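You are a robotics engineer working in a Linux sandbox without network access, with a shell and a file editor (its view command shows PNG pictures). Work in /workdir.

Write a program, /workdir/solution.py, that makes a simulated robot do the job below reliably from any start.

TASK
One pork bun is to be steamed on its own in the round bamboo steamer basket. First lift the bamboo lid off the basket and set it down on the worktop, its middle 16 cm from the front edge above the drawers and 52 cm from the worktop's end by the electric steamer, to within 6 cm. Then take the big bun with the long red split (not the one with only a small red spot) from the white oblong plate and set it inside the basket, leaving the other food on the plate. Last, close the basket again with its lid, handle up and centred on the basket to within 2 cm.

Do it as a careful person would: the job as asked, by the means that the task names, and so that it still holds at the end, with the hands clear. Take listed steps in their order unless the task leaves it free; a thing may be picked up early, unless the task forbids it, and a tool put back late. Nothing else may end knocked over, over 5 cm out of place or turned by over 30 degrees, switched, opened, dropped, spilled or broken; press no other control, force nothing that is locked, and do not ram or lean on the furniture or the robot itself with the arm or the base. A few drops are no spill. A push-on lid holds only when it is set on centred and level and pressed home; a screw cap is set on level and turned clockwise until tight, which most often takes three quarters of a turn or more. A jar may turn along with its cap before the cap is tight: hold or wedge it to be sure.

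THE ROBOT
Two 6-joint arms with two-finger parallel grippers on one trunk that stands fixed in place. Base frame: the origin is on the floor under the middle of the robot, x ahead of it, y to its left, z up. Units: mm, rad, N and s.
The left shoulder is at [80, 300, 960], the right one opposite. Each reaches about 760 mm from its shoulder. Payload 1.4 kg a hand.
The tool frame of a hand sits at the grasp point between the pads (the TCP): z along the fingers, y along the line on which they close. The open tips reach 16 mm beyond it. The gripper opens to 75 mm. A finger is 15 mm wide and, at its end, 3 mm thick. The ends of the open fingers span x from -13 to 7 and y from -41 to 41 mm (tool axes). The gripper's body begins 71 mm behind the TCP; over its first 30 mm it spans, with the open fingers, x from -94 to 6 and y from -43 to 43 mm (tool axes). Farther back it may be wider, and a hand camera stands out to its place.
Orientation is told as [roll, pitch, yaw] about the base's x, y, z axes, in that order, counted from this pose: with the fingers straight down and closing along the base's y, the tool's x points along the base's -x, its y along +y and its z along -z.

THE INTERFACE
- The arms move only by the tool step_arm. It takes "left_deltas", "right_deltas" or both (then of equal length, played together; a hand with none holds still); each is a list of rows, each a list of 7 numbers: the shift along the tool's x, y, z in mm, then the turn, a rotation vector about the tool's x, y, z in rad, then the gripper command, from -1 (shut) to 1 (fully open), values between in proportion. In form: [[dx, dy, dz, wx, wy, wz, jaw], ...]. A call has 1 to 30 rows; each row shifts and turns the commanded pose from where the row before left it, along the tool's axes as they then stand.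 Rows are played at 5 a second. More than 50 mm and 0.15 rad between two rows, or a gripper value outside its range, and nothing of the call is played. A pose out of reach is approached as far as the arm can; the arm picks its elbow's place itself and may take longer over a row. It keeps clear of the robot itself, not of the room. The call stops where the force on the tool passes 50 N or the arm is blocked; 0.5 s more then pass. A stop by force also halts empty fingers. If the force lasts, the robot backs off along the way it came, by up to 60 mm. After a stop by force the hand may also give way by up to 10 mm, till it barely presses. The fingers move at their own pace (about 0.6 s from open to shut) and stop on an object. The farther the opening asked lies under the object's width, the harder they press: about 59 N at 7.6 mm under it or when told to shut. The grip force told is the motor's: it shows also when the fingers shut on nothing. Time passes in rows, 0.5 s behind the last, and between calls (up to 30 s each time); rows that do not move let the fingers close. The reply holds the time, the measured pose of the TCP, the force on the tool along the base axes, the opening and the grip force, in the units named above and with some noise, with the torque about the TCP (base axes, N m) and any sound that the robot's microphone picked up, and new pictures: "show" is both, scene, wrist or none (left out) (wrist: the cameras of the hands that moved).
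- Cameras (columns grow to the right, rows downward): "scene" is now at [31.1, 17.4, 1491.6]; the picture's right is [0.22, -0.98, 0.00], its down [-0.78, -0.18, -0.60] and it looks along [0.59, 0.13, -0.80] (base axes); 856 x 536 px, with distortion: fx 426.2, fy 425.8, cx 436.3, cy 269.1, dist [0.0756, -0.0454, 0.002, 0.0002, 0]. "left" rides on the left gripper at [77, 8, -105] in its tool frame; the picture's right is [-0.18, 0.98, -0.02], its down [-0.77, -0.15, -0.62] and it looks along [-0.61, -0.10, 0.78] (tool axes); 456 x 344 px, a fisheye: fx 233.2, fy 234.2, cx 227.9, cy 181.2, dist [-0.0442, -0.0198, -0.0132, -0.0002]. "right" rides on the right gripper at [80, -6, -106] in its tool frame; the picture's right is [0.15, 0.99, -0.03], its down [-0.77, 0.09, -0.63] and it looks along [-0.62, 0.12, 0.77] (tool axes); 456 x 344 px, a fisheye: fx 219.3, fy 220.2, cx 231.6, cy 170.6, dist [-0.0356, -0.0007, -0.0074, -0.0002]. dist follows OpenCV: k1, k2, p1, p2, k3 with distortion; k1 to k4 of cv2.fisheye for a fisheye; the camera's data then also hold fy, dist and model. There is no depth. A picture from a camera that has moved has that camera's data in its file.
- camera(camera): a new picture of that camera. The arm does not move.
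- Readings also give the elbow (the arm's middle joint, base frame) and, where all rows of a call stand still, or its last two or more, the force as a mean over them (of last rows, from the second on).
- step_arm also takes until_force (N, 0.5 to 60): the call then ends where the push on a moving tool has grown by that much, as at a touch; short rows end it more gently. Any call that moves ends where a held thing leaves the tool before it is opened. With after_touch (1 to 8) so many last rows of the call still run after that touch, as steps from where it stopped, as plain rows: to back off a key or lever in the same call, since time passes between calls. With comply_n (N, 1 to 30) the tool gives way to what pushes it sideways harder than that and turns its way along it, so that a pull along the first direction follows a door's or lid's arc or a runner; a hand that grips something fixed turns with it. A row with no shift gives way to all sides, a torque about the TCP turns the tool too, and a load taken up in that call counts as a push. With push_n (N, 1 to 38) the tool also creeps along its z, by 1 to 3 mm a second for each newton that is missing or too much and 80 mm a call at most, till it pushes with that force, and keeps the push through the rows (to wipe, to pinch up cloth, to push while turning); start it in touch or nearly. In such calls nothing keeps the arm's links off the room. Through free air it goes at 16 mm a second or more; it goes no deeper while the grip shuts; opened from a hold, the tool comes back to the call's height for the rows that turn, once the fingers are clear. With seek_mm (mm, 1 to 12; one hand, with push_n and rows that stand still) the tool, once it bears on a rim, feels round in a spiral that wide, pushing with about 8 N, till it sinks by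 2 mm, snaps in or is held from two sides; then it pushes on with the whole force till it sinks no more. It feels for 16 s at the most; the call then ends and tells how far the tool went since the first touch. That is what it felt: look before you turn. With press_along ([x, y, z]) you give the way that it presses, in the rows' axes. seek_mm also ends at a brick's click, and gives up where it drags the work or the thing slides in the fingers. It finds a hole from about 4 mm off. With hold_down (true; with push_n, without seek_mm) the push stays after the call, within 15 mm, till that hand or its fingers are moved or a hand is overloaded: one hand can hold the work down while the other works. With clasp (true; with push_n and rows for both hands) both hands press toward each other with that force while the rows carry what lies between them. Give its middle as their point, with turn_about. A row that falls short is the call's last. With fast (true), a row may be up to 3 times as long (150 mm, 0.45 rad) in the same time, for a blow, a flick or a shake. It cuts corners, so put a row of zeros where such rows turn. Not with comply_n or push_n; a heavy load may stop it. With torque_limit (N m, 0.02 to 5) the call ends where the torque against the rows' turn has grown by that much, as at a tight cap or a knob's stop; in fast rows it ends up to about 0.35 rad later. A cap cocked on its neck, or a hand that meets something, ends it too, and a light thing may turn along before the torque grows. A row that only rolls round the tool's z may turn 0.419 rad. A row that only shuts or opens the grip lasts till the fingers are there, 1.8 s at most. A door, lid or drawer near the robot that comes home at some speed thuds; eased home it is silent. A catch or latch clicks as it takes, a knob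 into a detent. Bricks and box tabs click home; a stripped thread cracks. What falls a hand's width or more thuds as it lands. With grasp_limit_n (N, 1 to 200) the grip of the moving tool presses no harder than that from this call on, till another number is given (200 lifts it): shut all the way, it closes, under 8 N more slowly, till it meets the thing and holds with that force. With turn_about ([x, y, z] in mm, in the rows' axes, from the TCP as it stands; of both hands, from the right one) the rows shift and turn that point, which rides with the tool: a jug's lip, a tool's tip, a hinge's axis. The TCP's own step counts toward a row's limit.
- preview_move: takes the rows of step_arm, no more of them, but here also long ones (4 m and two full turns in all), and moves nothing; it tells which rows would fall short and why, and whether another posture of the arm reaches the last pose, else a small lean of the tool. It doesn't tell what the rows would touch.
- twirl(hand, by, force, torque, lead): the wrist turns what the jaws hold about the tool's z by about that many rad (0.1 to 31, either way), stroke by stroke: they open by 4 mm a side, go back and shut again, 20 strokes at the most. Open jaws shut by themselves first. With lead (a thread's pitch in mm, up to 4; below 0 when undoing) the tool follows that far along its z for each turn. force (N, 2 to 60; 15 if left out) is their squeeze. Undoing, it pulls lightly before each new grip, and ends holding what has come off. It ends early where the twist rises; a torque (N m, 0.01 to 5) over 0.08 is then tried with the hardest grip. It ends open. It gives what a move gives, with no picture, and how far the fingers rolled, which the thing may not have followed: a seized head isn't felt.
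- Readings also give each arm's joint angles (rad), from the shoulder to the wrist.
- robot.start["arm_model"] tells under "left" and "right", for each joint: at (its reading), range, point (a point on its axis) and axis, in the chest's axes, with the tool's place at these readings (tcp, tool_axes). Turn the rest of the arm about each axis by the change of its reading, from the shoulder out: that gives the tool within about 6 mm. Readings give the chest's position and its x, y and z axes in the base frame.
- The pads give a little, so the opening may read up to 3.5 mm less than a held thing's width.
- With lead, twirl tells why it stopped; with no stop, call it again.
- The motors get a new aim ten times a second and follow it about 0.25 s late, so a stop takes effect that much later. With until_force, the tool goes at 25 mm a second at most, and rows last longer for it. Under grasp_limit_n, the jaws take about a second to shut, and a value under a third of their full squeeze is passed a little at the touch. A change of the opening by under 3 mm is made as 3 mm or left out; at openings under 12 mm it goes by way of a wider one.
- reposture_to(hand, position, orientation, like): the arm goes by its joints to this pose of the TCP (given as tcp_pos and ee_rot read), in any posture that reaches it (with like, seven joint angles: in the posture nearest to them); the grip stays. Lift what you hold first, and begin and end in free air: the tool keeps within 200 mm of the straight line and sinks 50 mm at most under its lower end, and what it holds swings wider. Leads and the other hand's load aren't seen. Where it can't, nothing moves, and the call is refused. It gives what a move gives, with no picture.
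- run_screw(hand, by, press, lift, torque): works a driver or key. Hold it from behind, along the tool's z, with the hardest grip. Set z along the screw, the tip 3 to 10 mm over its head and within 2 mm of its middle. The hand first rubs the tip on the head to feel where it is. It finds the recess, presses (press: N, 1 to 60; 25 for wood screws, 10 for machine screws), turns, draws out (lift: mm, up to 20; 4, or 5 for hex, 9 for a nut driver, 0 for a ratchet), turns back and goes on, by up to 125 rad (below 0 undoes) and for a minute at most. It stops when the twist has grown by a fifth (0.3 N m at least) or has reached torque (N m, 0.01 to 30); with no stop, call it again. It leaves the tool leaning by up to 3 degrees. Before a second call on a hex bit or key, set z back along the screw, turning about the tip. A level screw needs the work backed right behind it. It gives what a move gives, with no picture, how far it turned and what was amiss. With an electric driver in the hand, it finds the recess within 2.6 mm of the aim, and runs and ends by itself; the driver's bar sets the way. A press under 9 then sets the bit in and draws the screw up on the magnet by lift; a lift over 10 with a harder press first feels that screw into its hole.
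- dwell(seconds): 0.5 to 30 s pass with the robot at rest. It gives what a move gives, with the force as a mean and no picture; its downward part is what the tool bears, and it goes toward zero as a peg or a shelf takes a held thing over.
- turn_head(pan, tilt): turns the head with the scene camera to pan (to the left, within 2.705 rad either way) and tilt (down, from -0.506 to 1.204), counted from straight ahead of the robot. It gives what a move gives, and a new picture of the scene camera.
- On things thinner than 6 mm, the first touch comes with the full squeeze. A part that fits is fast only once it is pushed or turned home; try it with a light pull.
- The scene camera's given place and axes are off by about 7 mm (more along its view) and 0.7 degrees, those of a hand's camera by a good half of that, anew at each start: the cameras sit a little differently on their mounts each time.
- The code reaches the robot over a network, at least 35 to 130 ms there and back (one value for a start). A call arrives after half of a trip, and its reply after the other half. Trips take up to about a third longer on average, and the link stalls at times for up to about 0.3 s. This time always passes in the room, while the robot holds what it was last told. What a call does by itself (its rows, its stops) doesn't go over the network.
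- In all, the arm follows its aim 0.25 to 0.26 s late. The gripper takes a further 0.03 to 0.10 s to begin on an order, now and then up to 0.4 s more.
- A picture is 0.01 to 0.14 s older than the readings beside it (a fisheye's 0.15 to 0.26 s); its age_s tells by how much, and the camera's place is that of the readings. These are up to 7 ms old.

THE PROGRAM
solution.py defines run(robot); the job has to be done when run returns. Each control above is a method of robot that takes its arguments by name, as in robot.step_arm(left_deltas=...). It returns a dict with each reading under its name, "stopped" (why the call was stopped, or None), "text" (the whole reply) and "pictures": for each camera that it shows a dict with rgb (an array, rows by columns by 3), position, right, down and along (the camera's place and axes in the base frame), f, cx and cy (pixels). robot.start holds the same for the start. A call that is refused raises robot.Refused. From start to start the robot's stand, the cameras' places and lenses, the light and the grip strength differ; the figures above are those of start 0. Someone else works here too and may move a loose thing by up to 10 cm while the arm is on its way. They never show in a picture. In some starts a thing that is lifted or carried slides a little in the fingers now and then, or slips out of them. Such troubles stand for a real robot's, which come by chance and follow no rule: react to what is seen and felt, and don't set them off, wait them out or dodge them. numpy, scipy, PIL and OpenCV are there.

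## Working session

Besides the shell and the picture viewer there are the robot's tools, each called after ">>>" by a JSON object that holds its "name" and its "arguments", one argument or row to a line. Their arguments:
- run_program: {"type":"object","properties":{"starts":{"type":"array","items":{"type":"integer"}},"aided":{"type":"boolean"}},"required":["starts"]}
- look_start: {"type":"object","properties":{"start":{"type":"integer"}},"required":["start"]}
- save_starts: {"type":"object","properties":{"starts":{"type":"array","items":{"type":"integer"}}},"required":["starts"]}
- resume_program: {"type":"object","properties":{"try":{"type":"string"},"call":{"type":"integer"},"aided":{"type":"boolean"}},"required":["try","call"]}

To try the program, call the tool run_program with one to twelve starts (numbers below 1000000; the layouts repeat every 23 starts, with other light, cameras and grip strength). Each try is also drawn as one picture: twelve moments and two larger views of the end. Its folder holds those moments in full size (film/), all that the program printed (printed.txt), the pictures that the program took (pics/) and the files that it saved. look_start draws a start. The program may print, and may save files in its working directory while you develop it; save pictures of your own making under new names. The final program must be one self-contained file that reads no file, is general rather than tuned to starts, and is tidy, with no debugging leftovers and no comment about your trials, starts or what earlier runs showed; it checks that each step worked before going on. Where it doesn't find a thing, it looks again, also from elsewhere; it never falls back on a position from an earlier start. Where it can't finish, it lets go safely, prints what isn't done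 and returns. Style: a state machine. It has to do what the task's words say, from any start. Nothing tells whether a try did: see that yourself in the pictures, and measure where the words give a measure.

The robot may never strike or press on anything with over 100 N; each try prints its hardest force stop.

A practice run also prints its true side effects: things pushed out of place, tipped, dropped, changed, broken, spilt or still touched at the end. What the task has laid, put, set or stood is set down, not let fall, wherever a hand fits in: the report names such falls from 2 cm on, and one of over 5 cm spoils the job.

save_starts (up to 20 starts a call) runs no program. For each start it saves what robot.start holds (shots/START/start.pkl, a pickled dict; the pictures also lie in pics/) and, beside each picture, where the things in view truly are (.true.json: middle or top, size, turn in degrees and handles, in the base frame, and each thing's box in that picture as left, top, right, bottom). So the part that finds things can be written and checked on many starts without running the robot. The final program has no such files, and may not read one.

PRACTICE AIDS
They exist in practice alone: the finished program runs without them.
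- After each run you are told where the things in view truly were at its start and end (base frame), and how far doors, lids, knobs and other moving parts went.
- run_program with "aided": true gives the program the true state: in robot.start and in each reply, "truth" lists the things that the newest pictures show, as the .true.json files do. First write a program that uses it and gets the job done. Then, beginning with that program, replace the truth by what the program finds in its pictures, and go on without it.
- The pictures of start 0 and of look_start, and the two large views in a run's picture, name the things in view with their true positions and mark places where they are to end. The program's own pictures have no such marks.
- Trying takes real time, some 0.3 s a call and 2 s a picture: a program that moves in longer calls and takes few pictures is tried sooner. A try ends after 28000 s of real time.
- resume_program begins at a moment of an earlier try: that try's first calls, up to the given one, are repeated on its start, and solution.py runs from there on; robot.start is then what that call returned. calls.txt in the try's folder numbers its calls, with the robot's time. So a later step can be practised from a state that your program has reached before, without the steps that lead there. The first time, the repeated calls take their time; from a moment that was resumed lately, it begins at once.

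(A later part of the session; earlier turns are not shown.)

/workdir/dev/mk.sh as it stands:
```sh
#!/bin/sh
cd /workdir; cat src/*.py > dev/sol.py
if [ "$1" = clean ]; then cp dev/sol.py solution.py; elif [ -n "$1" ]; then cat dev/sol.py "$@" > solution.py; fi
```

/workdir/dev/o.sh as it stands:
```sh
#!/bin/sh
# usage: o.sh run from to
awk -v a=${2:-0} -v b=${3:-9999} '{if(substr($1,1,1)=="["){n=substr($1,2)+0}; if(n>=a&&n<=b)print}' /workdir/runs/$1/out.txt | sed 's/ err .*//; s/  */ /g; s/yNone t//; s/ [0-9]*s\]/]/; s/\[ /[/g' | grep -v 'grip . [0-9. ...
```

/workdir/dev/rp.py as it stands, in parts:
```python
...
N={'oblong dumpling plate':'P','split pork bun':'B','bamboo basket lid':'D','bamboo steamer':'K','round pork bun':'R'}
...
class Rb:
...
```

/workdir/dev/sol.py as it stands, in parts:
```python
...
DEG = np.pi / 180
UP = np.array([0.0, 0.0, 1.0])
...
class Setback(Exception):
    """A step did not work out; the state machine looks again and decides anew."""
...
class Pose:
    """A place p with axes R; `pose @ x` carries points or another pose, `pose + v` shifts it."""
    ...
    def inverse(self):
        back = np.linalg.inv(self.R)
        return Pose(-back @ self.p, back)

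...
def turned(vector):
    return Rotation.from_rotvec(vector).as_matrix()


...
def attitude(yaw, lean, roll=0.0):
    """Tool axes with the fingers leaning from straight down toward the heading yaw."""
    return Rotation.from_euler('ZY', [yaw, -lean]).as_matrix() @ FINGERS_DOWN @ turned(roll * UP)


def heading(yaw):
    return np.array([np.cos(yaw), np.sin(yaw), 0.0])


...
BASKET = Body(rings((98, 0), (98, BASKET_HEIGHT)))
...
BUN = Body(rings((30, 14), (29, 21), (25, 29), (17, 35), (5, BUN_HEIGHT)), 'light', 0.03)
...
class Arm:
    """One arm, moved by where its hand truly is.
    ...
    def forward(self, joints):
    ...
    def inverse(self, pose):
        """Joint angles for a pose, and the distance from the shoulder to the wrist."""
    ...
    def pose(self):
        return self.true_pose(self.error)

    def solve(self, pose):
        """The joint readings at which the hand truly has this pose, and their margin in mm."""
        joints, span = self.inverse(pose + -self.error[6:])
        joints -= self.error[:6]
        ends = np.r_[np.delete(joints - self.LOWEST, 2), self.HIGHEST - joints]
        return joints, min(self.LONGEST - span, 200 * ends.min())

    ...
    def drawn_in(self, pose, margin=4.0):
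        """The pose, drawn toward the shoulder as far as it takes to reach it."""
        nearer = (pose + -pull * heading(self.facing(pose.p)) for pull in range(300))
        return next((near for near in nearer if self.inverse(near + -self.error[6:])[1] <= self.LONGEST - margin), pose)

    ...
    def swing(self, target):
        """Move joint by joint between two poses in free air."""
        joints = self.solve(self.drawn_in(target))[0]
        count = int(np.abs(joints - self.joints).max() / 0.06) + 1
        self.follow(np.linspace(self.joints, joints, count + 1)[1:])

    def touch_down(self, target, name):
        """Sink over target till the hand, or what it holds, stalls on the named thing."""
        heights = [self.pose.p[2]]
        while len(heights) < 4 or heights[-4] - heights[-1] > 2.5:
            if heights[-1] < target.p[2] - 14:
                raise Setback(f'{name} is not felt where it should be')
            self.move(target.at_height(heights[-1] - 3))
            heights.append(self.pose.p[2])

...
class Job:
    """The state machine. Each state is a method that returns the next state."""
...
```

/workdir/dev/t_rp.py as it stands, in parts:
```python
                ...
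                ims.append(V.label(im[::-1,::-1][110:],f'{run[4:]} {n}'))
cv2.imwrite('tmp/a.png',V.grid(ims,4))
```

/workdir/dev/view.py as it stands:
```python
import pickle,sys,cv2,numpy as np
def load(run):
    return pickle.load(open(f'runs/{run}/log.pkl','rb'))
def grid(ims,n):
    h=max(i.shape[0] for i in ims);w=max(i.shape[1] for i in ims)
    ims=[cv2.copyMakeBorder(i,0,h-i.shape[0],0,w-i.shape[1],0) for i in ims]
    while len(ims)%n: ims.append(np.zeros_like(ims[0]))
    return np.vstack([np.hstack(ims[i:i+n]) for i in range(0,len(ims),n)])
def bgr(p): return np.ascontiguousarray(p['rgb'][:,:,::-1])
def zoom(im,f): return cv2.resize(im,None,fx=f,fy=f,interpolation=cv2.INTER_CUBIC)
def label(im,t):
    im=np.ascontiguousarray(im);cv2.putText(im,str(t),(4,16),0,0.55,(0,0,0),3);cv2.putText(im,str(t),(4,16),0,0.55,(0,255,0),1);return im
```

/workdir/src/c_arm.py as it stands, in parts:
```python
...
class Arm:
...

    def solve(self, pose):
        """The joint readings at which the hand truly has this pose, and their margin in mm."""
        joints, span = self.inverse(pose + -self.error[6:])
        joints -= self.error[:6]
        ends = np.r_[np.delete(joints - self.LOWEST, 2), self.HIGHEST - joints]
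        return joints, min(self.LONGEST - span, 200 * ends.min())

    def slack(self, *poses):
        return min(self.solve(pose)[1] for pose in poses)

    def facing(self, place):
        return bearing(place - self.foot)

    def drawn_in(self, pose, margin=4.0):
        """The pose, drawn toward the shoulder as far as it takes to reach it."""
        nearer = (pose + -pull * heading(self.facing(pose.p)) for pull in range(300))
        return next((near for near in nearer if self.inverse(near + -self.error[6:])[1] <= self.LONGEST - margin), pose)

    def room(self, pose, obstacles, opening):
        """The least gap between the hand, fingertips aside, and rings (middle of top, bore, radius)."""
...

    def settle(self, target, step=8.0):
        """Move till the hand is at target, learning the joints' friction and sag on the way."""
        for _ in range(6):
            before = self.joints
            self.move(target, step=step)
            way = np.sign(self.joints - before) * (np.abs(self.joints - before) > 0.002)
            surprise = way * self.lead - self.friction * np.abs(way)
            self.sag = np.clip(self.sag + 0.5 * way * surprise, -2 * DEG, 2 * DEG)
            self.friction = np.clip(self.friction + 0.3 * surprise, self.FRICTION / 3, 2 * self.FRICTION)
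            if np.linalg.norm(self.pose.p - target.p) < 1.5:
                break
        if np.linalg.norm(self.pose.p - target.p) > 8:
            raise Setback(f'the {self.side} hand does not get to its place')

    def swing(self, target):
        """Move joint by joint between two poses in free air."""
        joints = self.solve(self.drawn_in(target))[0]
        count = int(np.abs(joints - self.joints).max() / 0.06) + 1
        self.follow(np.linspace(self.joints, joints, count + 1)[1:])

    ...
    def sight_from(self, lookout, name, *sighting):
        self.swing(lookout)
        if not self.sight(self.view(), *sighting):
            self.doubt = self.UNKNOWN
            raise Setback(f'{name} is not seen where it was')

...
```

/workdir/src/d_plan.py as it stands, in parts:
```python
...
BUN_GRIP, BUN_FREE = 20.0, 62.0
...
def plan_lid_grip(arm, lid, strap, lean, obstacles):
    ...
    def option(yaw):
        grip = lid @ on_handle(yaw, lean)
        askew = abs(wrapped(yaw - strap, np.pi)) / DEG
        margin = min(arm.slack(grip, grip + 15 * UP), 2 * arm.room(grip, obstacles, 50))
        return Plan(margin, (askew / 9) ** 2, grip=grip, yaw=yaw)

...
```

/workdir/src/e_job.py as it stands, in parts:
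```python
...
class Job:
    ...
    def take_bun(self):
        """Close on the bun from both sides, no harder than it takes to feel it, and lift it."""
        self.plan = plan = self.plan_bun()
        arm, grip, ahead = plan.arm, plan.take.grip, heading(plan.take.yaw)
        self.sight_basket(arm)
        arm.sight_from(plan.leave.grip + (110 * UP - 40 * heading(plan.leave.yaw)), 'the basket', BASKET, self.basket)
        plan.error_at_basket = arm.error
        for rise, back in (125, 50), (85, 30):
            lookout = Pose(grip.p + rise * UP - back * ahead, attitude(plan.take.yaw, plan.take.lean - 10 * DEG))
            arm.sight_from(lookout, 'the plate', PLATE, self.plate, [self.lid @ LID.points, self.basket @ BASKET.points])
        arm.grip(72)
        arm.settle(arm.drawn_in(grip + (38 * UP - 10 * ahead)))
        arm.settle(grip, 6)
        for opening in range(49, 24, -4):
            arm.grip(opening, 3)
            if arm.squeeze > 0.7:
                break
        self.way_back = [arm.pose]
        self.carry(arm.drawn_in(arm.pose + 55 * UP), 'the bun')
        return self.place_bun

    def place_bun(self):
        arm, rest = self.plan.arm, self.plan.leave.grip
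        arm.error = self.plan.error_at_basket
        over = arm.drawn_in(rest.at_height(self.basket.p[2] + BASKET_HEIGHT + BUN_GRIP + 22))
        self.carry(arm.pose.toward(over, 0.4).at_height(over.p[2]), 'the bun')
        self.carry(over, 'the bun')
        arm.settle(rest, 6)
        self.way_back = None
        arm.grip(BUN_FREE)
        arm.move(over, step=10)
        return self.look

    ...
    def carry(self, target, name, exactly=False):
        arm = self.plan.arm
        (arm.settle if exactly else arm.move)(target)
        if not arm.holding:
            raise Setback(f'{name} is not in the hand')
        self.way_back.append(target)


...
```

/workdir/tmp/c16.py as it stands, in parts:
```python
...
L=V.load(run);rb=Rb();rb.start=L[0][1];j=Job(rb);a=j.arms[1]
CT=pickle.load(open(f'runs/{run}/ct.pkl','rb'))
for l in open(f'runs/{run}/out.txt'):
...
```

```bash
cd /workdir && cat > dev/ct.py <<'E'
import sys,pickle;sys.path.insert(0,'dev')
from rp import *
run=sys.argv[1];lo,hi=int(sys.argv[2]),int(sys.argv[3])
L=V.load(run);rb=Rb();rb.start=L[0][1];j=Job(rb)
CT=pickle.load(open(f'runs/{run}/ct.pkl','rb'))
for n,side,who,b,path,aim,jt,fr,sag,hold,*ex in CT:
    if lo<=n<=hi:
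        a=j.arms[side=='right']
        print(re.sub(' +',' ',' '.join(map(str,(n,side[0],who[:6],len(path),'z%.0f'%a.forward(jt).p[2],'e',a.forward(jt).p-a.forward(path[-1]).p,'lead',(aim-jt)/DEG,'H'*int(hold),*ex)))))
E
python3 dev/ct.py 019_start16 24 37;python3 dev/ct.py 019_start16 59 74; sed -n '29,36p' runs/019_start16/calls.txt
```

```text
24 l touch_ 1 z1021 e [2.1 0.2 0.8] lead [-0.1 -0.2 0.6 -0.1 -0.1 0. ] 
25 l touch_ 1 z1021 e [ 0.6 -1.4 2.5] lead [-0.1 0.1 0.5 0.3 0.3 -0. ] 
26 l touch_ 1 z1020 e [ 1. -0.8 2.5] lead [0. 0.9 0.1 1. 0.7 0.1] 
27 l touch_ 1 z1020 e [ 0.5 -1.9 2.5] lead [-0.1 1.2 -0.7 1.5 1.2 0.1] 
28 l take_l 1 z1021 e [-1. 0.5 -0.7] lead [-0.1 1.1 -0.6 1. 1.2 0.1] 
30 l settle 5 z1046 e [ 9.1 1.6 -6.5] lead [-0.1 0.5 -1.1 -0.2 -0.2 -0.1] H
31 l settle 2 z1052 e [10.3 0.4 -1.2] lead [-0.2 -0.5 -1. -0.3 -0.9 -0.4] H
32 l settle 2 z1052 e [ 8.8 -1.1 -0.6] lead [-0.2 -0.8 -0.4 -0.6 -1.4 -0.3] H
33 l settle 2 z1053 e [ 8.5 -2.3 0.2] lead [-0.1 -0.7 -0.5 -0.1 -1.2 -0. ] H
34 l settle 2 z1052 e [10.5 -2.3 -0.2] lead [-0. -0.1 -1.1 0.5 -0.5 0.2] H
35 l settle 2 z1055 e [10.5 -1.8 1.9] lead [-0. -0.1 -0.5 -0.3 -0.4 0.1] H
36 l recove 3 z1026 e [ 3.1 -0.9 5.3] lead [-0. 0.1 -0.7 1. -0.4 0.2] H
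59 l touch_ 1 z1023 e [ 1. -2.4 2. ] lead [-0. 0.4 0.3 0.8 0.8 -0.2] 
60 l touch_ 1 z1023 e [ 1.1 -1.4 3.2] lead [-0.1 0.9 -0.5 1.7 1.5 0.1] 
61 l take_l 1 z1023 e [-1.1 0.3 -1.3] lead [-0.1 0.8 -0.5 1.2 1.5 -0. ] 
63 l settle 5 z1048 e [-2.7 2.3 -6.6] lead [-0.1 0.4 -1.3 0.1 0.3 -0.4] H
64 l settle 1 z1053 e [ 0.1 0.5 -1.3] lead [-0.2 0.1 -0.9 -0.4 -0.7 -0.4] H
65 l carry 15 z1050 e [-3.7 -0.1 -0.7] lead [-0.2 -0. -0.4 -1.3 0.5 -0.5] H
66 l settle 13 z966 e [-5.3 2.1 -4.3] lead [-0.2 0.3 -0.5 -1.6 0.5 -0.5] H
67 l settle 1 z972 e [ 0.8 -1.7 1.5] lead [-0.2 0.3 -1.1 -1. 0.4 -0. ] H
68 l settle 1 z969 e [-0.8 0.1 -0.8] lead [-0.1 0.3 -1.1 -0.5 -0.1 0.3] H
69 l touch_ 1 z967 e [0.5 0.6 0.4] lead [-0.1 0. -0.2 -1.2 -0.1 0.1] H
70 l touch_ 1 z962 e [ 0. 0.8 -1.5] lead [-0.2 0.2 -0.8 -0.7 -0.2 -0.1] H
71 l touch_ 1 z959 e [-0.7 0.7 -0.2] lead [-0.2 0.3 -0.4 -1.3 -0.2 -0.2] H
72 l touch_ 1 z959 e [0. 1.3 3.1] lead [-0.3 0.6 0.1 -2. -0. -0.3] H
73 l touch_ 1 z958 e [0.2 0.1 1.8] lead [-0.3 0.5 0.5 -2.4 0.2 -0.3] H
74 l touch_ 1 z957 e [ 0.4 -1.7 2.4] lead [-0.1 0.6 0.4 -1.7 -0. -0.3] H
29 44.3 s step_arm
30 45.9 s step_arm
31 46.9 s step_arm
32 47.9 s step_arm
33 49.0 s step_arm
34 50.0 s step_arm
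35 51.0 s step_arm
36 52.2 s step_arm
```

```bash
cd /workdir && grep 'sight l' runs/019_start16/out.txt | cut -c1-170; cat > tmp/c16.py <<'E'
import sys,pickle;sys.path.insert(0,'dev')
from rp import *
run='019_start16'
L=V.load(run);rb=Rb();rb.start=L[0][1];j=Job(rb);a=j.arms[0]
CT=pickle.load(open(f'runs/{run}/ct.pkl','rb'))
for n,side,who,b,path,aim,jt,fr,sag,hold in CT:
    if n in(28,30,31,61,63,64): print(n,path[-1]/DEG,aim/DEG,jt/DEG)
print(a.HIGHEST/DEG,a.LOWEST/DEG, np.array(rb.start['arm_model']['left']['range'])/DEG)
E
python3 tmp/c16.py
```

```text
[9 19s]   sight l CLOSED_BASKET True 0.93 0.87 chi 3.0 d [ 10.1 -15.3  -3.8] err [-0.3  0.2  0.2 -3.5 -1.8  0.2] [ 1.3 -3.7 -8.5]
[13 28s]   sight l CLOSED_BASKET True 0.75 0.92 chi 5.6 d [ -5.6 -12.4  -4.5] err [-1.1 -0.   0.  -3.5 -0.6 -1.8] [ -1.9 -12.8 -13. ]
[16 30s]   sight l CLOSED_BASKET True 0.85 0.73 chi 3.4 d [-2.3  2.4  0.3] err [-1.  -0.2 -0.1 -3.7 -1.1 -0.8] [ -5.8 -10.1 -15.2]
[45 69s]   sight l CLOSED_BASKET True 0.76 0.79 chi 4.7 d [ 4.   4.8 -3.2] err [-0.8 -0.2 -0.1 -2.6 -0.4 -0.3] [  1.2  -9.8 -16.8]
[49 78s]   sight l CLOSED_BASKET True 0.70 0.78 chi 2.6 d [-4.   1.5 -2.2] err [-0.9  0.  -0.1 -2.  -0.1 -1.2] [ -0.6  -8.7 -15.9]
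[52 80s]   sight l CLOSED_BASKET True 0.73 0.68 chi 1.2 d [1.3 2.6 0.2] err [-0.8  0.1 -0.1 -1.8 -0.1 -1.6] [  1.4  -6.6 -15.3]
28 [ -9.6  30.1  48.7  94.4 -48.7  77.7] [ -9.7  31.4  48.   95.7 -47.5  77.8] [ -9.6  30.2  48.7  94.7 -48.7  77.7]
30 [ -9.6  33.2  36.4 104.1 -48.6  77.8] [ -9.7  33.9  36.  101.4 -47.5  77.8] [ -9.6  33.5  37.2 101.6 -47.3  77.9]
31 [ -9.6  33.2  36.4 104.1 -48.6  77.8] [ -9.7  32.9  35.3 101.4 -49.   77.5] [ -9.5  33.4  36.4 101.7 -48.   77.9]
61 [-10.5  24.1  57.9  83.3 -48.8  71.1] [-10.6  25.1  57.4  84.8 -47.3  71.2] [-10.5  24.3  57.9  83.7 -48.8  71.3]
63 [-10.7  26.5  47.   92.6 -47.9  71.2] [-10.6  26.9  47.   92.8 -47.3  71.2] [-10.5  26.5  48.3  92.6 -47.6  71.6]
64 [-10.7  26.5  47.   92.6 -47.9  71.2] [-10.9  26.9  45.7  92.5 -48.2  70.5] [-10.7  26.8  46.6  92.9 -47.5  71. ]
[143.2 117.5 149.  101.4  87.7 117.5] [-143.2  -87.7    5.7  -73.9  -87.7 -117.5] [[-148.  173.]
 [ -88.  118.]
 [   0.    0.]
 [   2.  175.]
 [ -88.   88.]
 [   2.  178.]
 [-118.  118.]]
```

```bash
cd /workdir && cat > tmp/lead.py <<'E'
import sys,pickle;sys.path.insert(0,'dev')
from rp import *
runs=sys.argv[1:]
W,H=210,150
im=np.full((H*2*len(runs),W*6,3),255,np.uint8)
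for ri,run in enumerate(runs):
    CT=pickle.load(open(f'runs/{run}/ct.pkl','rb'))
    for si,s in enumerate(('left','right')):
        oy=(ri*2+si)*H
        for k in range(6):
            cv2.rectangle(im,(k*W,oy),(k*W+W,oy+H),(0,0,0))
            for d in(-1,0,1): cv2.line(im,(k*W,oy+H//2-30*d),(k*W+W,oy+H//2-30*d),(200,200,200))
            cv2.line(im,(k*W+W//2,oy),(k*W+W//2,oy+H),(200,200,200))
            cv2.putText(im,f'{run[4:]} {s[0]} j{k+1}',(k*W+3,oy+12),0,.4,(0,0,0))
        for n,side,who,b,path,aim,jt,fr,sag,hold,*_ in CT:
            if side!=s or who in('touch_down',): continue
            for k in range(6):
                x=np.arcsinh((jt-b)[k]/DEG/0.5)*19; y=(aim-jt)[k]/DEG*30
                cv2.circle(im,(int(k*W+W/2+np.clip(x,-100,100)),int(oy+H/2-np.clip(y,-73,73))),2,(0,0,255) if hold else (255,0,0),-1)
cv2.imwrite('tmp/a.png',im)
E
python3 tmp/lead.py 019_start16 019_start14 && echo ok
```

```text
ok
```

View /workdir/tmp/a.png

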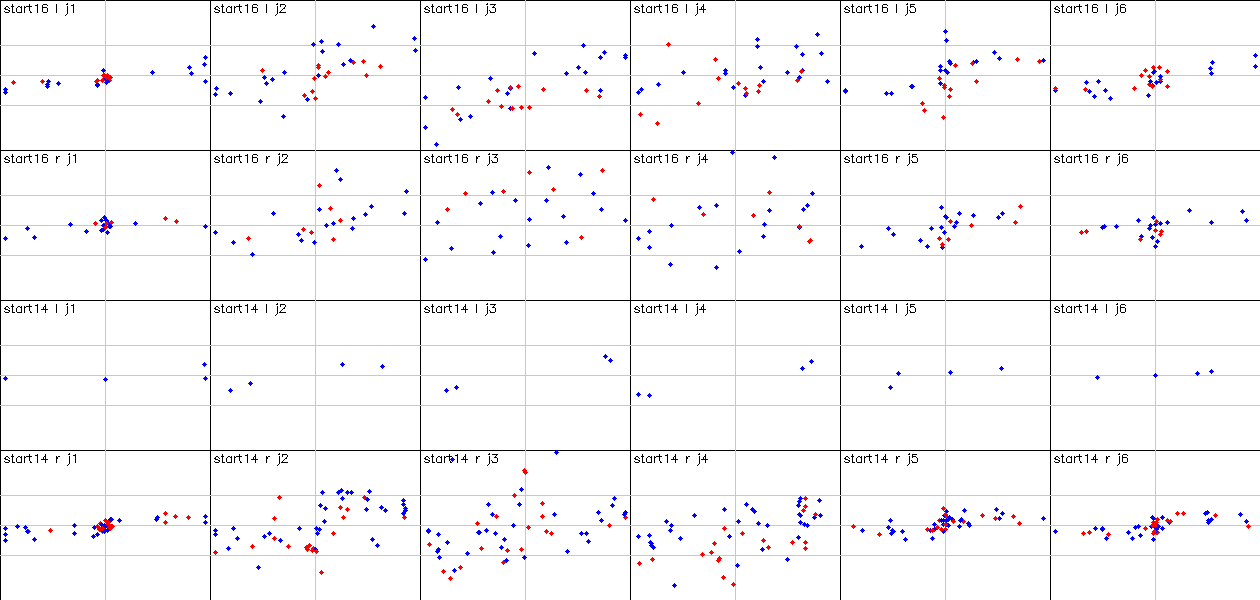

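```bash
cd /workdir && cat > tmp/c16.py <<'E'
import sys,pickle;sys.path.insert(0,'dev')
from rp import *
run='019_start16'
CT=pickle.load(open(f'runs/{run}/ct.pkl','rb'))
for n,side,who,b,path,aim,jt,fr,sag,hold in CT:
    if 80<n<106 or n in(114,115): print(n,who[:5],len(path),'q',jt[1:4]/DEG,'moved',(jt-b)[1:4]/DEG,'lead',(aim-jt)[1:4]/DEG,'sag',sag[1:4]/DEG,'fr',fr[1:4]/DEG)
E
python3 tmp/c16.py | sed 's/  */ /g'
```

```text
81 sight 28 q [11.6 65.2 68.5] moved [ 28.2 -25.6 7.6] lead [ 0.4 0.1 -0.1] sag [0. 0. 0.] fr [0.6 0.4 0.5]
84 sight 14 q [42.3 18.7 80.1] moved [ 30.7 -46.5 11.6] lead [ 1.1 -1.2 0.7] sag [0. 0. 0.] fr [0.6 0.4 0.5]
87 sight 8 q [44.1 16. 81.2] moved [ 1.8 -2.6 1.1] lead [-0.1 0.7 -0.4] sag [0. 0. 0.] fr [0.6 0.4 0.5]
90 sight 2 q [49. 17.7 74.3] moved [ 4.8 1.9 -7.1] lead [ 0.6 0.3 -0. ] sag [0. 0. 0.] fr [0.6 0.4 0.5]
94 settl 10 q [52.9 26.7 51.5] moved [ 3.6 9. -22.8] lead [ 0.4 1. -0.7] sag [0. 0. 0.] fr [0.6 0.4 0.5]
95 settl 1 q [52.4 28.9 50. ] moved [-0.5 2.2 -1.6] lead [-0.3 -0.6 0.6] sag [-0.1 0.3 -0.1] fr [0.5 0.6 0.6]
96 settl 1 q [52.5 27.6 51.5] moved [ 0.1 -1.3 1.5] lead [ 0.5 -0.9 0.5] sag [ 0. -0.4 0.5] fr [0.4 0.2 0.2]
97 settl 1 q [53.1 26.8 50.9] moved [ 0.6 -0.8 -0.6] lead [ 0. -0.4 0.7] sag [ 0.1 -0.6 0.4] fr [0.4 0.3 0.2]
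98 settl 1 q [52.7 26.9 52. ] moved [-0.4 0.1 1.1] lead [-0.5 0.2 0. ] sag [-0.2 -0.4 0.6] fr [0.3 0.1 0.2]
99 settl 1 q [52.7 26.6 52.2] moved [-0. -0.3 0.1] lead [-0.6 0.8 -0.9] sag [-0.2 -0.2 0.2] fr [0.3 0.3 0.2]
100 settl 7 q [54.6 31.2 44.8] moved [ 1.9 4.6 -7.3] lead [ 0.2 1.7 -1.3] sag [-0.2 0.5 -0.4] fr [0.3 0.1 0.2]
101 settl 2 q [54.9 32. 44.3] moved [ 0.3 0.8 -0.6] lead [-0. 1.9 -1.4] sag [-0.1 1. -0.8] fr [0.4 0.5 0.4]
103 carry 4 q [55.9 18.1 56.7] moved [ 0.9 -14.4 13.6] lead [ 0.2 0.5 -0.5] sag [-0.3 1.2 -0.9] fr [0.3 0.6 0.5]
104 carry 7 q [47.4 22.9 64.2] moved [-8.5 4.8 7.5] lead [-0.4 -0.4 -0.1] sag [-0.3 1.2 -0.9] fr [0.3 0.6 0.5]
105 carry 10 q [47.9 17.1 76.6] moved [ 0.6 -5.8 12.4] lead [-0.5 1. -0.6] sag [-0.3 1.2 -0.9] fr [0.3 0.6 0.5]
114 place 9 q [47.8 19.3 75.9] moved [ -2.2 -12.1 14.6] lead [ 0.4 -0.8 1. ] sag [0.2 1.2 0.3] fr [0.5 0.1 0.2]
115 rise_ 5 q [41. 19.4 85.1] moved [-6.8 0.1 9.1] lead [-1. -0.7 0.5] sag [0.2 1.2 0.3] fr [0.5 0.1 0.2]
```

```bash
cd /workdir && cat > tmp/c16.py <<'E'
import sys,pickle;sys.path.insert(0,'dev')
from rp import *
L=V.load('019_start16')
for n,r in L:
    if 'right_tcp_pos' in r: print(n,r['right_tcp_pos'],r['right_ee_rot'],r['right_joint angles'],r['left_tcp_pos'],r['left_ee_rot'])
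E
python3 tmp/c16.py; ls runs | head -20; ls runs/00[1-4]*/ | head -40 | tr '\n' ' '
```

```text
0 [236.7, -463.2, 1034.6] [-0.011, 0.0, -0.004] [-0.632, 0.023, 0.0, 1.585, 1.527, 1.58, -0.628] [302.9, 298.7, 1031.7] [-0.007, 0.015, -0.005]
5 [290.8, -529.7, 1080.8] [-0.002, -0.787, -0.695] [-0.815, -0.29, 0.0, 1.826, 0.824, 1.487, -0.086] [290.1, 530.2, 1080.9] [0.003, -0.789, 0.698]
119 [296.7, -516.5, 1104.4] [-0.026, -0.836, -0.639] [-0.764, -0.325, 0.0, 1.778, 0.853, 1.504, -0.084] [279.5, 535.0, 1090.7] [0.024, -0.75, 0.677]
121 [296.7, -516.5, 1104.4] [-0.026, -0.836, -0.639] [-0.764, -0.325, 0.0, 1.778, 0.853, 1.504, -0.084] [279.5, 535.0, 1090.7] [0.024, -0.75, 0.677]
123 [296.7, -516.5, 1104.4] [-0.026, -0.836, -0.639] [-0.764, -0.325, 0.0, 1.778, 0.853, 1.504, -0.084] [279.5, 535.0, 1090.7] [0.024, -0.75, 0.677]
125 [296.7, -516.5, 1104.4] [-0.026, -0.836, -0.639] [-0.764, -0.325, 0.0, 1.778, 0.853, 1.504, -0.084] [279.5, 535.0, 1090.7] [0.024, -0.75, 0.677]
003_start0
004_start0
005_start0
006_start0
007_start0
007_start29
008_start0
009_start0
010_start0
011_start0
012_start0
012_start11
012_start12
012_start16
012_start4
012_start6
015_start0
016_start0
017_start11
017_start12
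runs/003_start0/: calls.txt film film.png log.pkl pics printed.txt solution.py  runs/004_start0/: calls.txt film film.png log.pkl pics printed.txt solution.py 
```

```bash
cd /workdir && cat > tmp/simc.py <<'E'
import sys,pickle;sys.path.insert(0,'dev')
from rp import *
L=V.load('019_start16');rb=Rb();rb.start=L[0][1]
class Sim(Arm):
    def play(s,rows,**k):
        cur=s.cmd; s.calls+=1
        for r in list(rows)+[np.zeros(6)]*2:
            cur=cur@Pose(r[:3],turned(r[3:6])); s.nz=0.93*s.nz+0.37*0.8*s.rng.normal(size=3)
            q=s.inverse(cur+s.nz)[0]-s.load
            s.q=np.clip(s.q,q-s.f,q+s.f)
        s.cmd=cur; s.read=s.forward(s.q); s.joints=s.q.copy()
class Outer(Sim):
    G=0.6;off=np.zeros(3)
    def move(s,*t,**k): Sim.move(s,*[x+s.off for x in t],**k)
    def settle(s,target,step=8):
        for _ in range(6):
            s.move(target,step=step); miss=target.p-s.pose.p
            if np.linalg.norm(miss)<2: break
            s.off=np.clip(s.off+s.G*miss,-8,8)
class Outer3(Outer): G=.35
class Plain(Outer): G=0
class Joint(Sim):
    G=.5
    def settle(s,target,step=8):
        for _ in range(6):
            s.move(target,step=step); miss=target.p-s.pose.p
            if np.linalg.norm(miss)<2: break
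            short=s.solve(target)[0]-s.joints
            short-=short[2]*np.cos(s.joints[2])**2*np.array([0,-.5,1,-.5,0,0])
            s.sag=np.clip(s.sag+s.G*short,-2*DEG,2*DEG)
class Joint3(Joint): G=.3
for C in Sim,Plain,Outer,Outer3,Joint,Joint3:
    E=[];N=[];M=[]
    for seed in range(60):
        rng=np.random.default_rng(seed);a=C(rb,'right');a.rng=np.random.default_rng(seed+999);a.cmd=a.aim;a.q=a.joints;a.nz=np.zeros(3);a.calls=0
        a.f=Arm.FRICTION*rng.uniform(.5,1.7,6);a.load=np.array([0,-.2,-.5,-.7,0,0])*DEG*(seed%2)
        for k in range(3):
            t=a.drawn_in(Pose([rng.uniform(450,680),rng.uniform(-200,100),960],attitude(.5,45*DEG)),8)
            a.swing(t+40*UP);c=a.calls
            try:a.settle(t)
            except Setback:pass
            N.append(a.calls-c);E.append(np.linalg.norm(a.pose.p-t.p));u=a.drawn_in(t+50*UP);a.move(u);M.append(np.linalg.norm(a.pose.p-u.p))
    print(C.__name__,'err',np.percentile(E,[50,90,99]),'n %.1f'%np.mean(N),'next',np.percentile(M,[50,90,99]))
E
python3 tmp/simc.py
```

```text
Sim err [1.  1.5 3. ] n 2.8 next [2.4 5.5 9.7]
Plain err [1.3 1.8 2.4] n 2.7 next [ 4.4  8.  10.4]
Outer err [ 1.6  4.2 11.3] n 3.1 next [ 2.9  6.4 13.7]
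Outer3 err [1.4 2.8 8.4] n 3.0 next [3.  5.9 8. ]
Joint err [1.3 1.9 5.1] n 2.4 next [ 3.   5.9 10. ]
Joint3 err [1.2 1.9 3.7] n 2.4 next [ 3.1  6.3 12. ]
```

```bash
cd /workdir && python3 - <<'E'
import re
def sub(f,a,b):
    s=open(f).read(); assert s.count(a)==1,(f,a,s.count(a)); open(f,'w').write(s.replace(a,b))
c='src/c_arm.py'
s=open(c).read()
i,j=s.index('    def settle'),s.index('    def swing')
s=s[:i]+'''    def settle(self, target, step=8.0):
        """Move till the hand is at target, learning the joints' friction and sag on the way."""
        for _ in range(6):
            before = self.joints
            self.move(target, step=step)
            miss = np.linalg.norm(self.pose.p - target.p)
            if miss > 16:
                break
            way = np.sign(self.joints - before) * (np.abs(self.joints - before) > 0.002)
            surprise = (way * self.lead - self.friction * np.abs(way)) * np.sin(self.joints[2])
            self.sag = np.clip(self.sag + 0.5 * way * surprise, -DEG, DEG)
            self.friction = np.clip(self.friction + 0.3 * surprise, self.FRICTION / 2, 2 * self.FRICTION)
            if miss < 1.8:
                break
        if miss > 8:
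            raise Setback(f'the {self.side} hand does not get to its place')

'''+s[j:]
open(c,'w').write(s)
sub(c,'200 * ends.min())','130 * ends.min())')
sub(c,'if self.inverse(near + -self.error[6:])[1] <= self.LONGEST - margin), pose)','if self.slack(near) >= margin), pose)')
sub(c,'for pull in range(300))','for pull in range(200))')
d='src/d_plan.py'
sub(d,"margin = min(arm.slack(grip, grip + 15 * UP), 2 * arm.room(grip, obstacles, 50))","margin = min(arm.slack(grip, grip + 20 * UP), 2 * arm.room(grip, obstacles, 50))")
e='src/e_job.py'
sub(e,"""        arm.sight_from(plan.leave.grip + (110 * UP - 40 * heading(plan.leave.yaw)), 'the basket', BASKET, self.basket)
        plan.error_at_basket = arm.error
""","")
sub(e,"""        arm.error = self.plan.error_at_basket
""","")
sub(e,"""        self.carry(over, 'the bun')
        arm.settle(rest, 6)
""","""        self.carry(over, 'the bun')
        arm.sight_from(over, 'the basket', BASKET, self.basket, [over.p - BUN_GRIP * UP + BUN.points])
        self.carry(over, 'the bun')
        arm.settle(rest, 6)
""")
E
dev/mk.sh dev/dbg.py && cat dev/t_plan.py | head -40
```

```text
import sys,time;sys.path.insert(0,'dev')
from sol import *
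from shots import *
np.set_printoptions(precision=0,suppress=True,linewidth=200)
class Rb: pass
r=lambda x:int(round(x))
for s,d,c,y,b in shots([int(a) for a in sys.argv[1:]] or [0,1,2,3,4,5,6,7,8,9,11,12,14,15,16,17]):
    rb=Rb();rb.start=d;arms=[Arm(rb,'left'),Arm(rb,'right')];k=Pose(c);w=level(c,y)@Pose([-165,250,0]);goal=w@[160,-520,0]
    obs=[surface(c[2]),wall(k)];t=time.time()
    p=plan_lid_move(arms,k+LID_SEAT*UP,y+np.pi/2,goal,30,obs)
    txt=f'{s} lid {p.arm.side[0]} m{r(p.take.margin)}/{r(p.leave.margin)} lean{r(p.lean/DEG)} askew{r(wrapped(p.take.yaw-y-np.pi/2,np.pi)/DEG)} sh{r(apart(p.leave.place,goal))}'
    obs.append(disc(p.leave.place,LID_HEIGHT,100));b=b.copy();b[2]=c[2]+6
    for bun in (b,w@[135,-733,6]):
        q=plan_bun_move(arms,bun,y,k,obs);txt+=f' | {q.arm.side[0]} take m{r(q.take.margin)} y{r((q.take.yaw-y)/DEG)} l{r(q.take.lean/DEG)}'
    txt+=f' leave m{r(q.leave.margin)} l{r(q.leave.lean/DEG)} sh{r(apart(q.leave.grip.p,c))} z{r(q.leave.grip.p[2]-c[2])}'
    pl=w@level([374,-439,0],2*DEG)
    q=plan_plate_slide(arms,pl,[pl,w@level([210,-490,0]),w@level([165,-780,0])],[disc(c,115,100)])
    print(txt,f'| plate {q.arm.side[0]} m{r(q.margin)} al{r(q.hold.p[1])} l{r(np.arccos(-q.hold.R[2,2])/DEG)} t{r(bearing(q.hold.R[:,2])/DEG)}',round(time.time()-t,1))
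```

```bash
cd /workdir && cat > dev/ed.py <<'E'
def sub(f,a,b):
    s=open(f).read(); assert s.count(a)==1,(f,a,s.count(a)); open(f,'w').write(s.replace(a,b))
def between(f,a,b,new):
    s=open(f).read(); i=s.index(a); j=s.index(b,i+1) if b else len(s); open(f,'w').write(s[:i]+new+s[j:])
A,B,C,D,J=['/workdir/src/'+x for x in ('a_base.py','b_vision.py','c_arm.py','d_plan.py','e_job.py')]
E
python3 - <<'E'
import sys;sys.path.insert(0,'dev')
from ed import *
between(C,'    def solve','    def facing','''    def solve(self, pose):
        """The joint readings at which the hand truly has this pose, and its margins in mm.

        The first two margins, of the arm's length and the wrist's bend, grow toward the shoulder.
        """
        joints, span = self.inverse(pose + -self.error[6:])
        joints -= self.error[:6]
        ends = np.r_[np.roll(self.HIGHEST - joints, -3), np.delete(joints - self.LOWEST, 2)]
        return joints, np.r_[self.LONGEST - span, 130 * ends]

    def slack(self, *poses):
        return min(self.solve(pose)[1].min() for pose in poses)

''')
sub(C,'if self.slack(near) >= margin), pose)','if self.solve(near)[1][:2].min() >= margin), pose)')
E
dev/mk.sh dev/dbg.py; dev/mk.sh; OMP_NUM_THREADS=1 python3 dev/t_plan.py 0 2 3 6 11 12 14 15 16 18
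```

```text
0 lid l m16/29 lean58 askew9 sh0 | r take m-40 y11 l54 | r take m45 y-1 l42 leave m8 l48 sh0 z38 | plate r m14 al-15 l50 t0 1.7
2 lid l m18/21 lean62 askew9 sh0 | l take m-71 y-26 l54 | r take m37 y-3 l48 leave m5 l52 sh8 z38 | plate r m18 al-15 l53 t0 1.7
3 lid l m24/19 lean50 askew0 sh0 | r take m4 y-1 l54 | r take m48 y0 l30 leave m14 l36 sh0 z38 | plate r m22 al-30 l50 t0 1.7
6 lid l m15/15 lean64 askew12 sh0 | l take m-82 y-25 l54 | r take m27 y-1 l48 leave m3 l54 sh36 z38 | plate r m16 al-30 l65 t0 1.7
11 lid l m14/63 lean56 askew21 sh0 | l take m-32 y-18 l54 | r take m21 y0 l51 leave m4 l56 sh36 z41 | plate r m14 al-45 l50 t0 1.7
12 lid r m16/21 lean64 askew-33 sh0 | r take m-81 y7 l54 | r take m21 y0 l45 leave m11 l46 sh0 z38 | plate r m14 al-15 l59 t0 1.7
14 lid r m17/63 lean54 askew-6 sh0 | r take m9 y3 l51 | r take m48 y2 l30 leave m14 l36 sh0 z38 | plate r m26 al-30 l50 t0 1.7
15 lid l m20/37 lean50 askew9 sh0 | l take m-13 y-30 l54 | r take m21 y-3 l51 leave m5 l58 sh4 z44 | plate r m16 al-30 l50 t0 1.7
16 lid l m18/54 lean50 askew0 sh0 | l take m11 y-4 l54 | r take m48 y-2 l30 leave m14 l36 sh0 z38 | plate r m19 al-30 l50 t0 1.7
18 lid l m18/35 lean50 askew9 sh0 | l take m-17 y-30 l54 | r take m20 y3 l51 leave m6 l60 sh0 z47 | plate r m13 al-30 l50 t0 1.7
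```

>>> {"name": "run_program", "arguments": {
  "starts": [12],
  "aided": true
}}

```text
start 12: the program ran to its end; ended at 423 s after 292 calls; force stops 0; side effects: none; picture: runs/022_start12/film.png
truly, at the start (base frame, mm): bamboo basket lid middle [628.0, -37.0, 992.0], turned -87.0 degrees; front worktop strip top [633.0, -617.0, 903.0], turned -87.0 degrees; split pork bun middle [813.0, -171.0, 926.0]; bamboo steamer middle [628.0, -37.0, 939.0], turned -87.0 degrees; top left unit drawer middle [717.0, -64.0, 773.0], slid to 0.0 (shut 0.0, open 475.0); shumai dumpling middle [819.0, -285.0, 921.0]; shumai dumpling middle [817.0, -244.0, 921.0]
truly, at the end (base frame, mm): bamboo basket lid middle [632.0, -35.0, 992.0], turned -155.0 degrees; front worktop strip top [633.0, -617.0, 903.0], turned -87.0 degrees; split pork bun middle [632.0, -35.0, 936.0]; bamboo steamer middle [628.0, -37.0, 939.0], turned -87.0 degrees
truly, parts that move: top left unit drawer slides from 0 (shut) to 475 (open) mm: 0 at the start, 0 to 0 on the way, 0 at the end; start button slides from 0 (shut) to 2 (open) mm: -0 at the start, -0 to -0 on the way, -0 at the end; keep-warm button slides from 0 (shut) to 2 (open) mm: -0 at the start, -0 to -0 on the way, -0 at the end; steamer timer knob turns from 0 (shut) to 270 (open) degrees: 0 at the start, 0 to 0 on the way, 0 at the end; left browning dial turns from 0 (shut) to 240 (open) degrees: 48 at the start, 48 to 48 on the way, 48 at the end; left stop button slides from 0 (shut) to 2 (open) mm: -0 at the start, -0 to -0 on the way, -0 at the end; right stop button slides from 0 (shut) to 2 (open) mm: -0 at the start, -0 to -0 on the way, -0 at the end; top middle unit pan drawer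 slides from 0 (shut) to 475 (open) mm: 0 at the start, 0 to 0 on the way, 0 at the end
{'take_plate': 2, 'take_lid': 4, 'take_bun': 1, 'recover': 2}
seat_lid: the right hand does not get to its place
seat_lid: stopped in row 5 (right hand): the held thing left the tool; the commanded pose is now the measured one
```

```bash
cd /workdir && dev/o.sh 022_start12 100 262 | cut -c1-150
```

```text
[103] grip r 49 48.7 1.2
[104] PLACE_BUN
[109] sight r BASKET True 0.85 0.51 chi 3.4 d [-2.9 1. -7. ]
[113] spy 48.7 0.4 ('B', [630.0, -35.0, 939.0]) ('K', [628.0, -37.0, 939.0])
[119] basket [176.5 -248.2 0. ] lid [162.6 -520.7 0. ] [-0. 0.] strap -6 plate [165.1 -772.2] -2.0 bun True
[119] truth D [170. -510.9 18.3] y178.0 t0 B [188.4 -237.5 25.3]  K [185.3 -239.4 28.3] y-87.0 t0 P [173. -759.4 3.3] y-89.0 t0
[119] TAKE_LID
[119] plan_lid_move right m 21 take m63 y-6 l56 leave m21 y24 l56
[122] sight r BASKET True 1.00 0.85 chi 2.1 d [3.7 3.2 1.6]
[123] grip r 50 50.5 0.1
[126] sight r LID True 1.00 0.54 chi 0.8 d [-2. 1.8 2.4]
[129] sight r LID True 1.00 0.69 chi 0.2 d [-0.3 -1.4 0.9]
[138] touch r None [3.4 -0.1 -0.4]
[140] grip r 0 7.2 42.4
[142] SEAT_LID
[145] grip l 14 14.5 0.1
[148] sight l BASKET True 0.68 1.00 chi 3.7 d [-8.6 -9.1 20.2]
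[148] sight l BASKET True 0.98 0.68 chi 0.1 d [-0.6 0.5 -0.2]
[148] watch 1.00 0.46 guess [-0.1 -1.3 93. ] seen [0.3 -7.3 86.9] [-1.7 -1.7] true (array([1., -5., 77.]), 1)
[152] sight l BASKET True 0.99 0.63 chi 0.0 d [-0. 0. -0.2]
[152] sight l BASKET True 1.00 0.63 chi 0.0 d [-0.2 0.1 -0.1]
[152] watch 0.89 0.46 guess [1. 1.3 80.6] seen [3.5 1.5 76. ] [1.4 -3. ] true (array([3., 3., 66.]), 3)
seat_lid: the right hand does not get to its place
[158] RECOVER
[163] grip r 22.2 22.0 0.1
[168] basket [176.5 -248.2 0. ] lid [162.5 -520.5 0. ] [-0. 0.] strap -10 plate [165.1 -772.4] -2.0 bun True
[168] truth D [169.1 -509.9 18.3] y174.0 t0 B [188.4 -237.5 25.3]  K [185.3 -239.4 28.3] y-87.0 t0 P [173. -759.4 3.3] y-89.0 t0
[168] TAKE_LID
[168] plan_lid_move right m 22 take m63 y-10 l56 leave m22 y24 l56
[171] sight r BASKET True 1.00 0.82 chi 0.8 d [1.4 0.5 -2.9]
[175] sight r LID True 1.00 0.54 chi 0.3 d [-0.8 1.3 1.5]
[178] sight r LID True 1.00 0.68 chi 0.2 d [0.1 -1.1 1.6]
[190] touch r None [3.5 -0.2 -0.5]
[192] grip r 0 7.5 41.7
[194] SEAT_LID
[195] !! step_arm stopped in row 5 (right hand): the held thing left the tool; the commanded pose is now the measured one []
seat_lid: stopped in row 5 (right hand): the held thing left the tool; the commanded pose is now the measured one
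[195] RECOVER
[200] basket [176.5 -248.3 0. ] lid [164.2 -500.1 0. ] [-0. 0.] strap -10 plate [165.1 -772.2] -2.0 bun True
[200] truth D [171.1 -490. 18.3] y174.0 t0 B [188.4 -237.5 25.3]  K [185.3 -239.4 28.3] y-87.0 t0 P [173. -759.4 3.3] y-89.0 t0
[200] TAKE_LID
[200] plan_lid_move right m 14 take m74 y-10 l54 leave m14 y24 l54
[203] sight r BASKET True 1.00 0.84 chi 0.5 d [0.1 -0.1 -2.7]
[207] sight r LID True 1.00 0.57 chi 0.3 d [-0.8 1.3 1.7]
[210] sight r LID True 1.00 0.71 chi 0.1 d [0.6 -0.7 0.8]
[218] touch r None [1.6 0.5 -1.1]
[220] grip r 0 7.2 41.8
[225] SEAT_LID
[228] grip l 14 14.5 0.1
[231] sight l BASKET True 0.96 0.78 chi 0.6 d [-0.6 0.2 -0.5]
[231] sight l BASKET True 0.96 0.78 chi 0.1 d [-0.1 0.1 -0.3]
[231] watch 0.82 0.41 guess [1.9 -0.6 94.8] seen [-3.9 -6. 91.2] [-0.4 -0.5] true (array([-1., -6., 81.]), 1)
[237] settle r [1.7 -0.1 -3.2] slack 10
[239] sight l BASKET True 0.97 0.63 chi 0.0 d [0.2 -0.2 -0.1]
[239] sight l BASKET True 0.97 0.63 chi 0.0 d [0.1 -0. 0.1]
[239] watch 0.75 0.33 guess [1.8 -0.2 77.3] seen [2.5 -1.4 77.3] [-0.7 -0. ] true (array([4., 1., 67.]), 1)
[246] sight l BASKET True 0.99 0.64 chi 0.0 d [0.1 -0.1 0. ]
[246] sight l BASKET True 0.99 0.64 chi 0.0 d [-0. 0. 0.1]
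[246] watch 0.90 0.34 guess [0.1 -0.2 79.6] seen [1. 0.3 78.6] [-0. 0.5] true (array([2., 2., 68.]), 1)
[253] touch r None [1.5 0.5 -2.4]
[261] basket [176.6 -248.1 0. ] lid [179.5 -246.6 63.5] [-0. 0.] strap 20 plate [165.2 -772.2] -2.0 bun True
[261] truth D [189.4 -237.6 81.3] y-155.0 t0 B [189.4 -237.6 25.3]  K [185.3 -239.4 28.3] y-87.0 t0 P [173. -759.4 3.3] y-89.0 t0
[261] TAKE_PLATE
[261] plan_plate_slide right m 13
```

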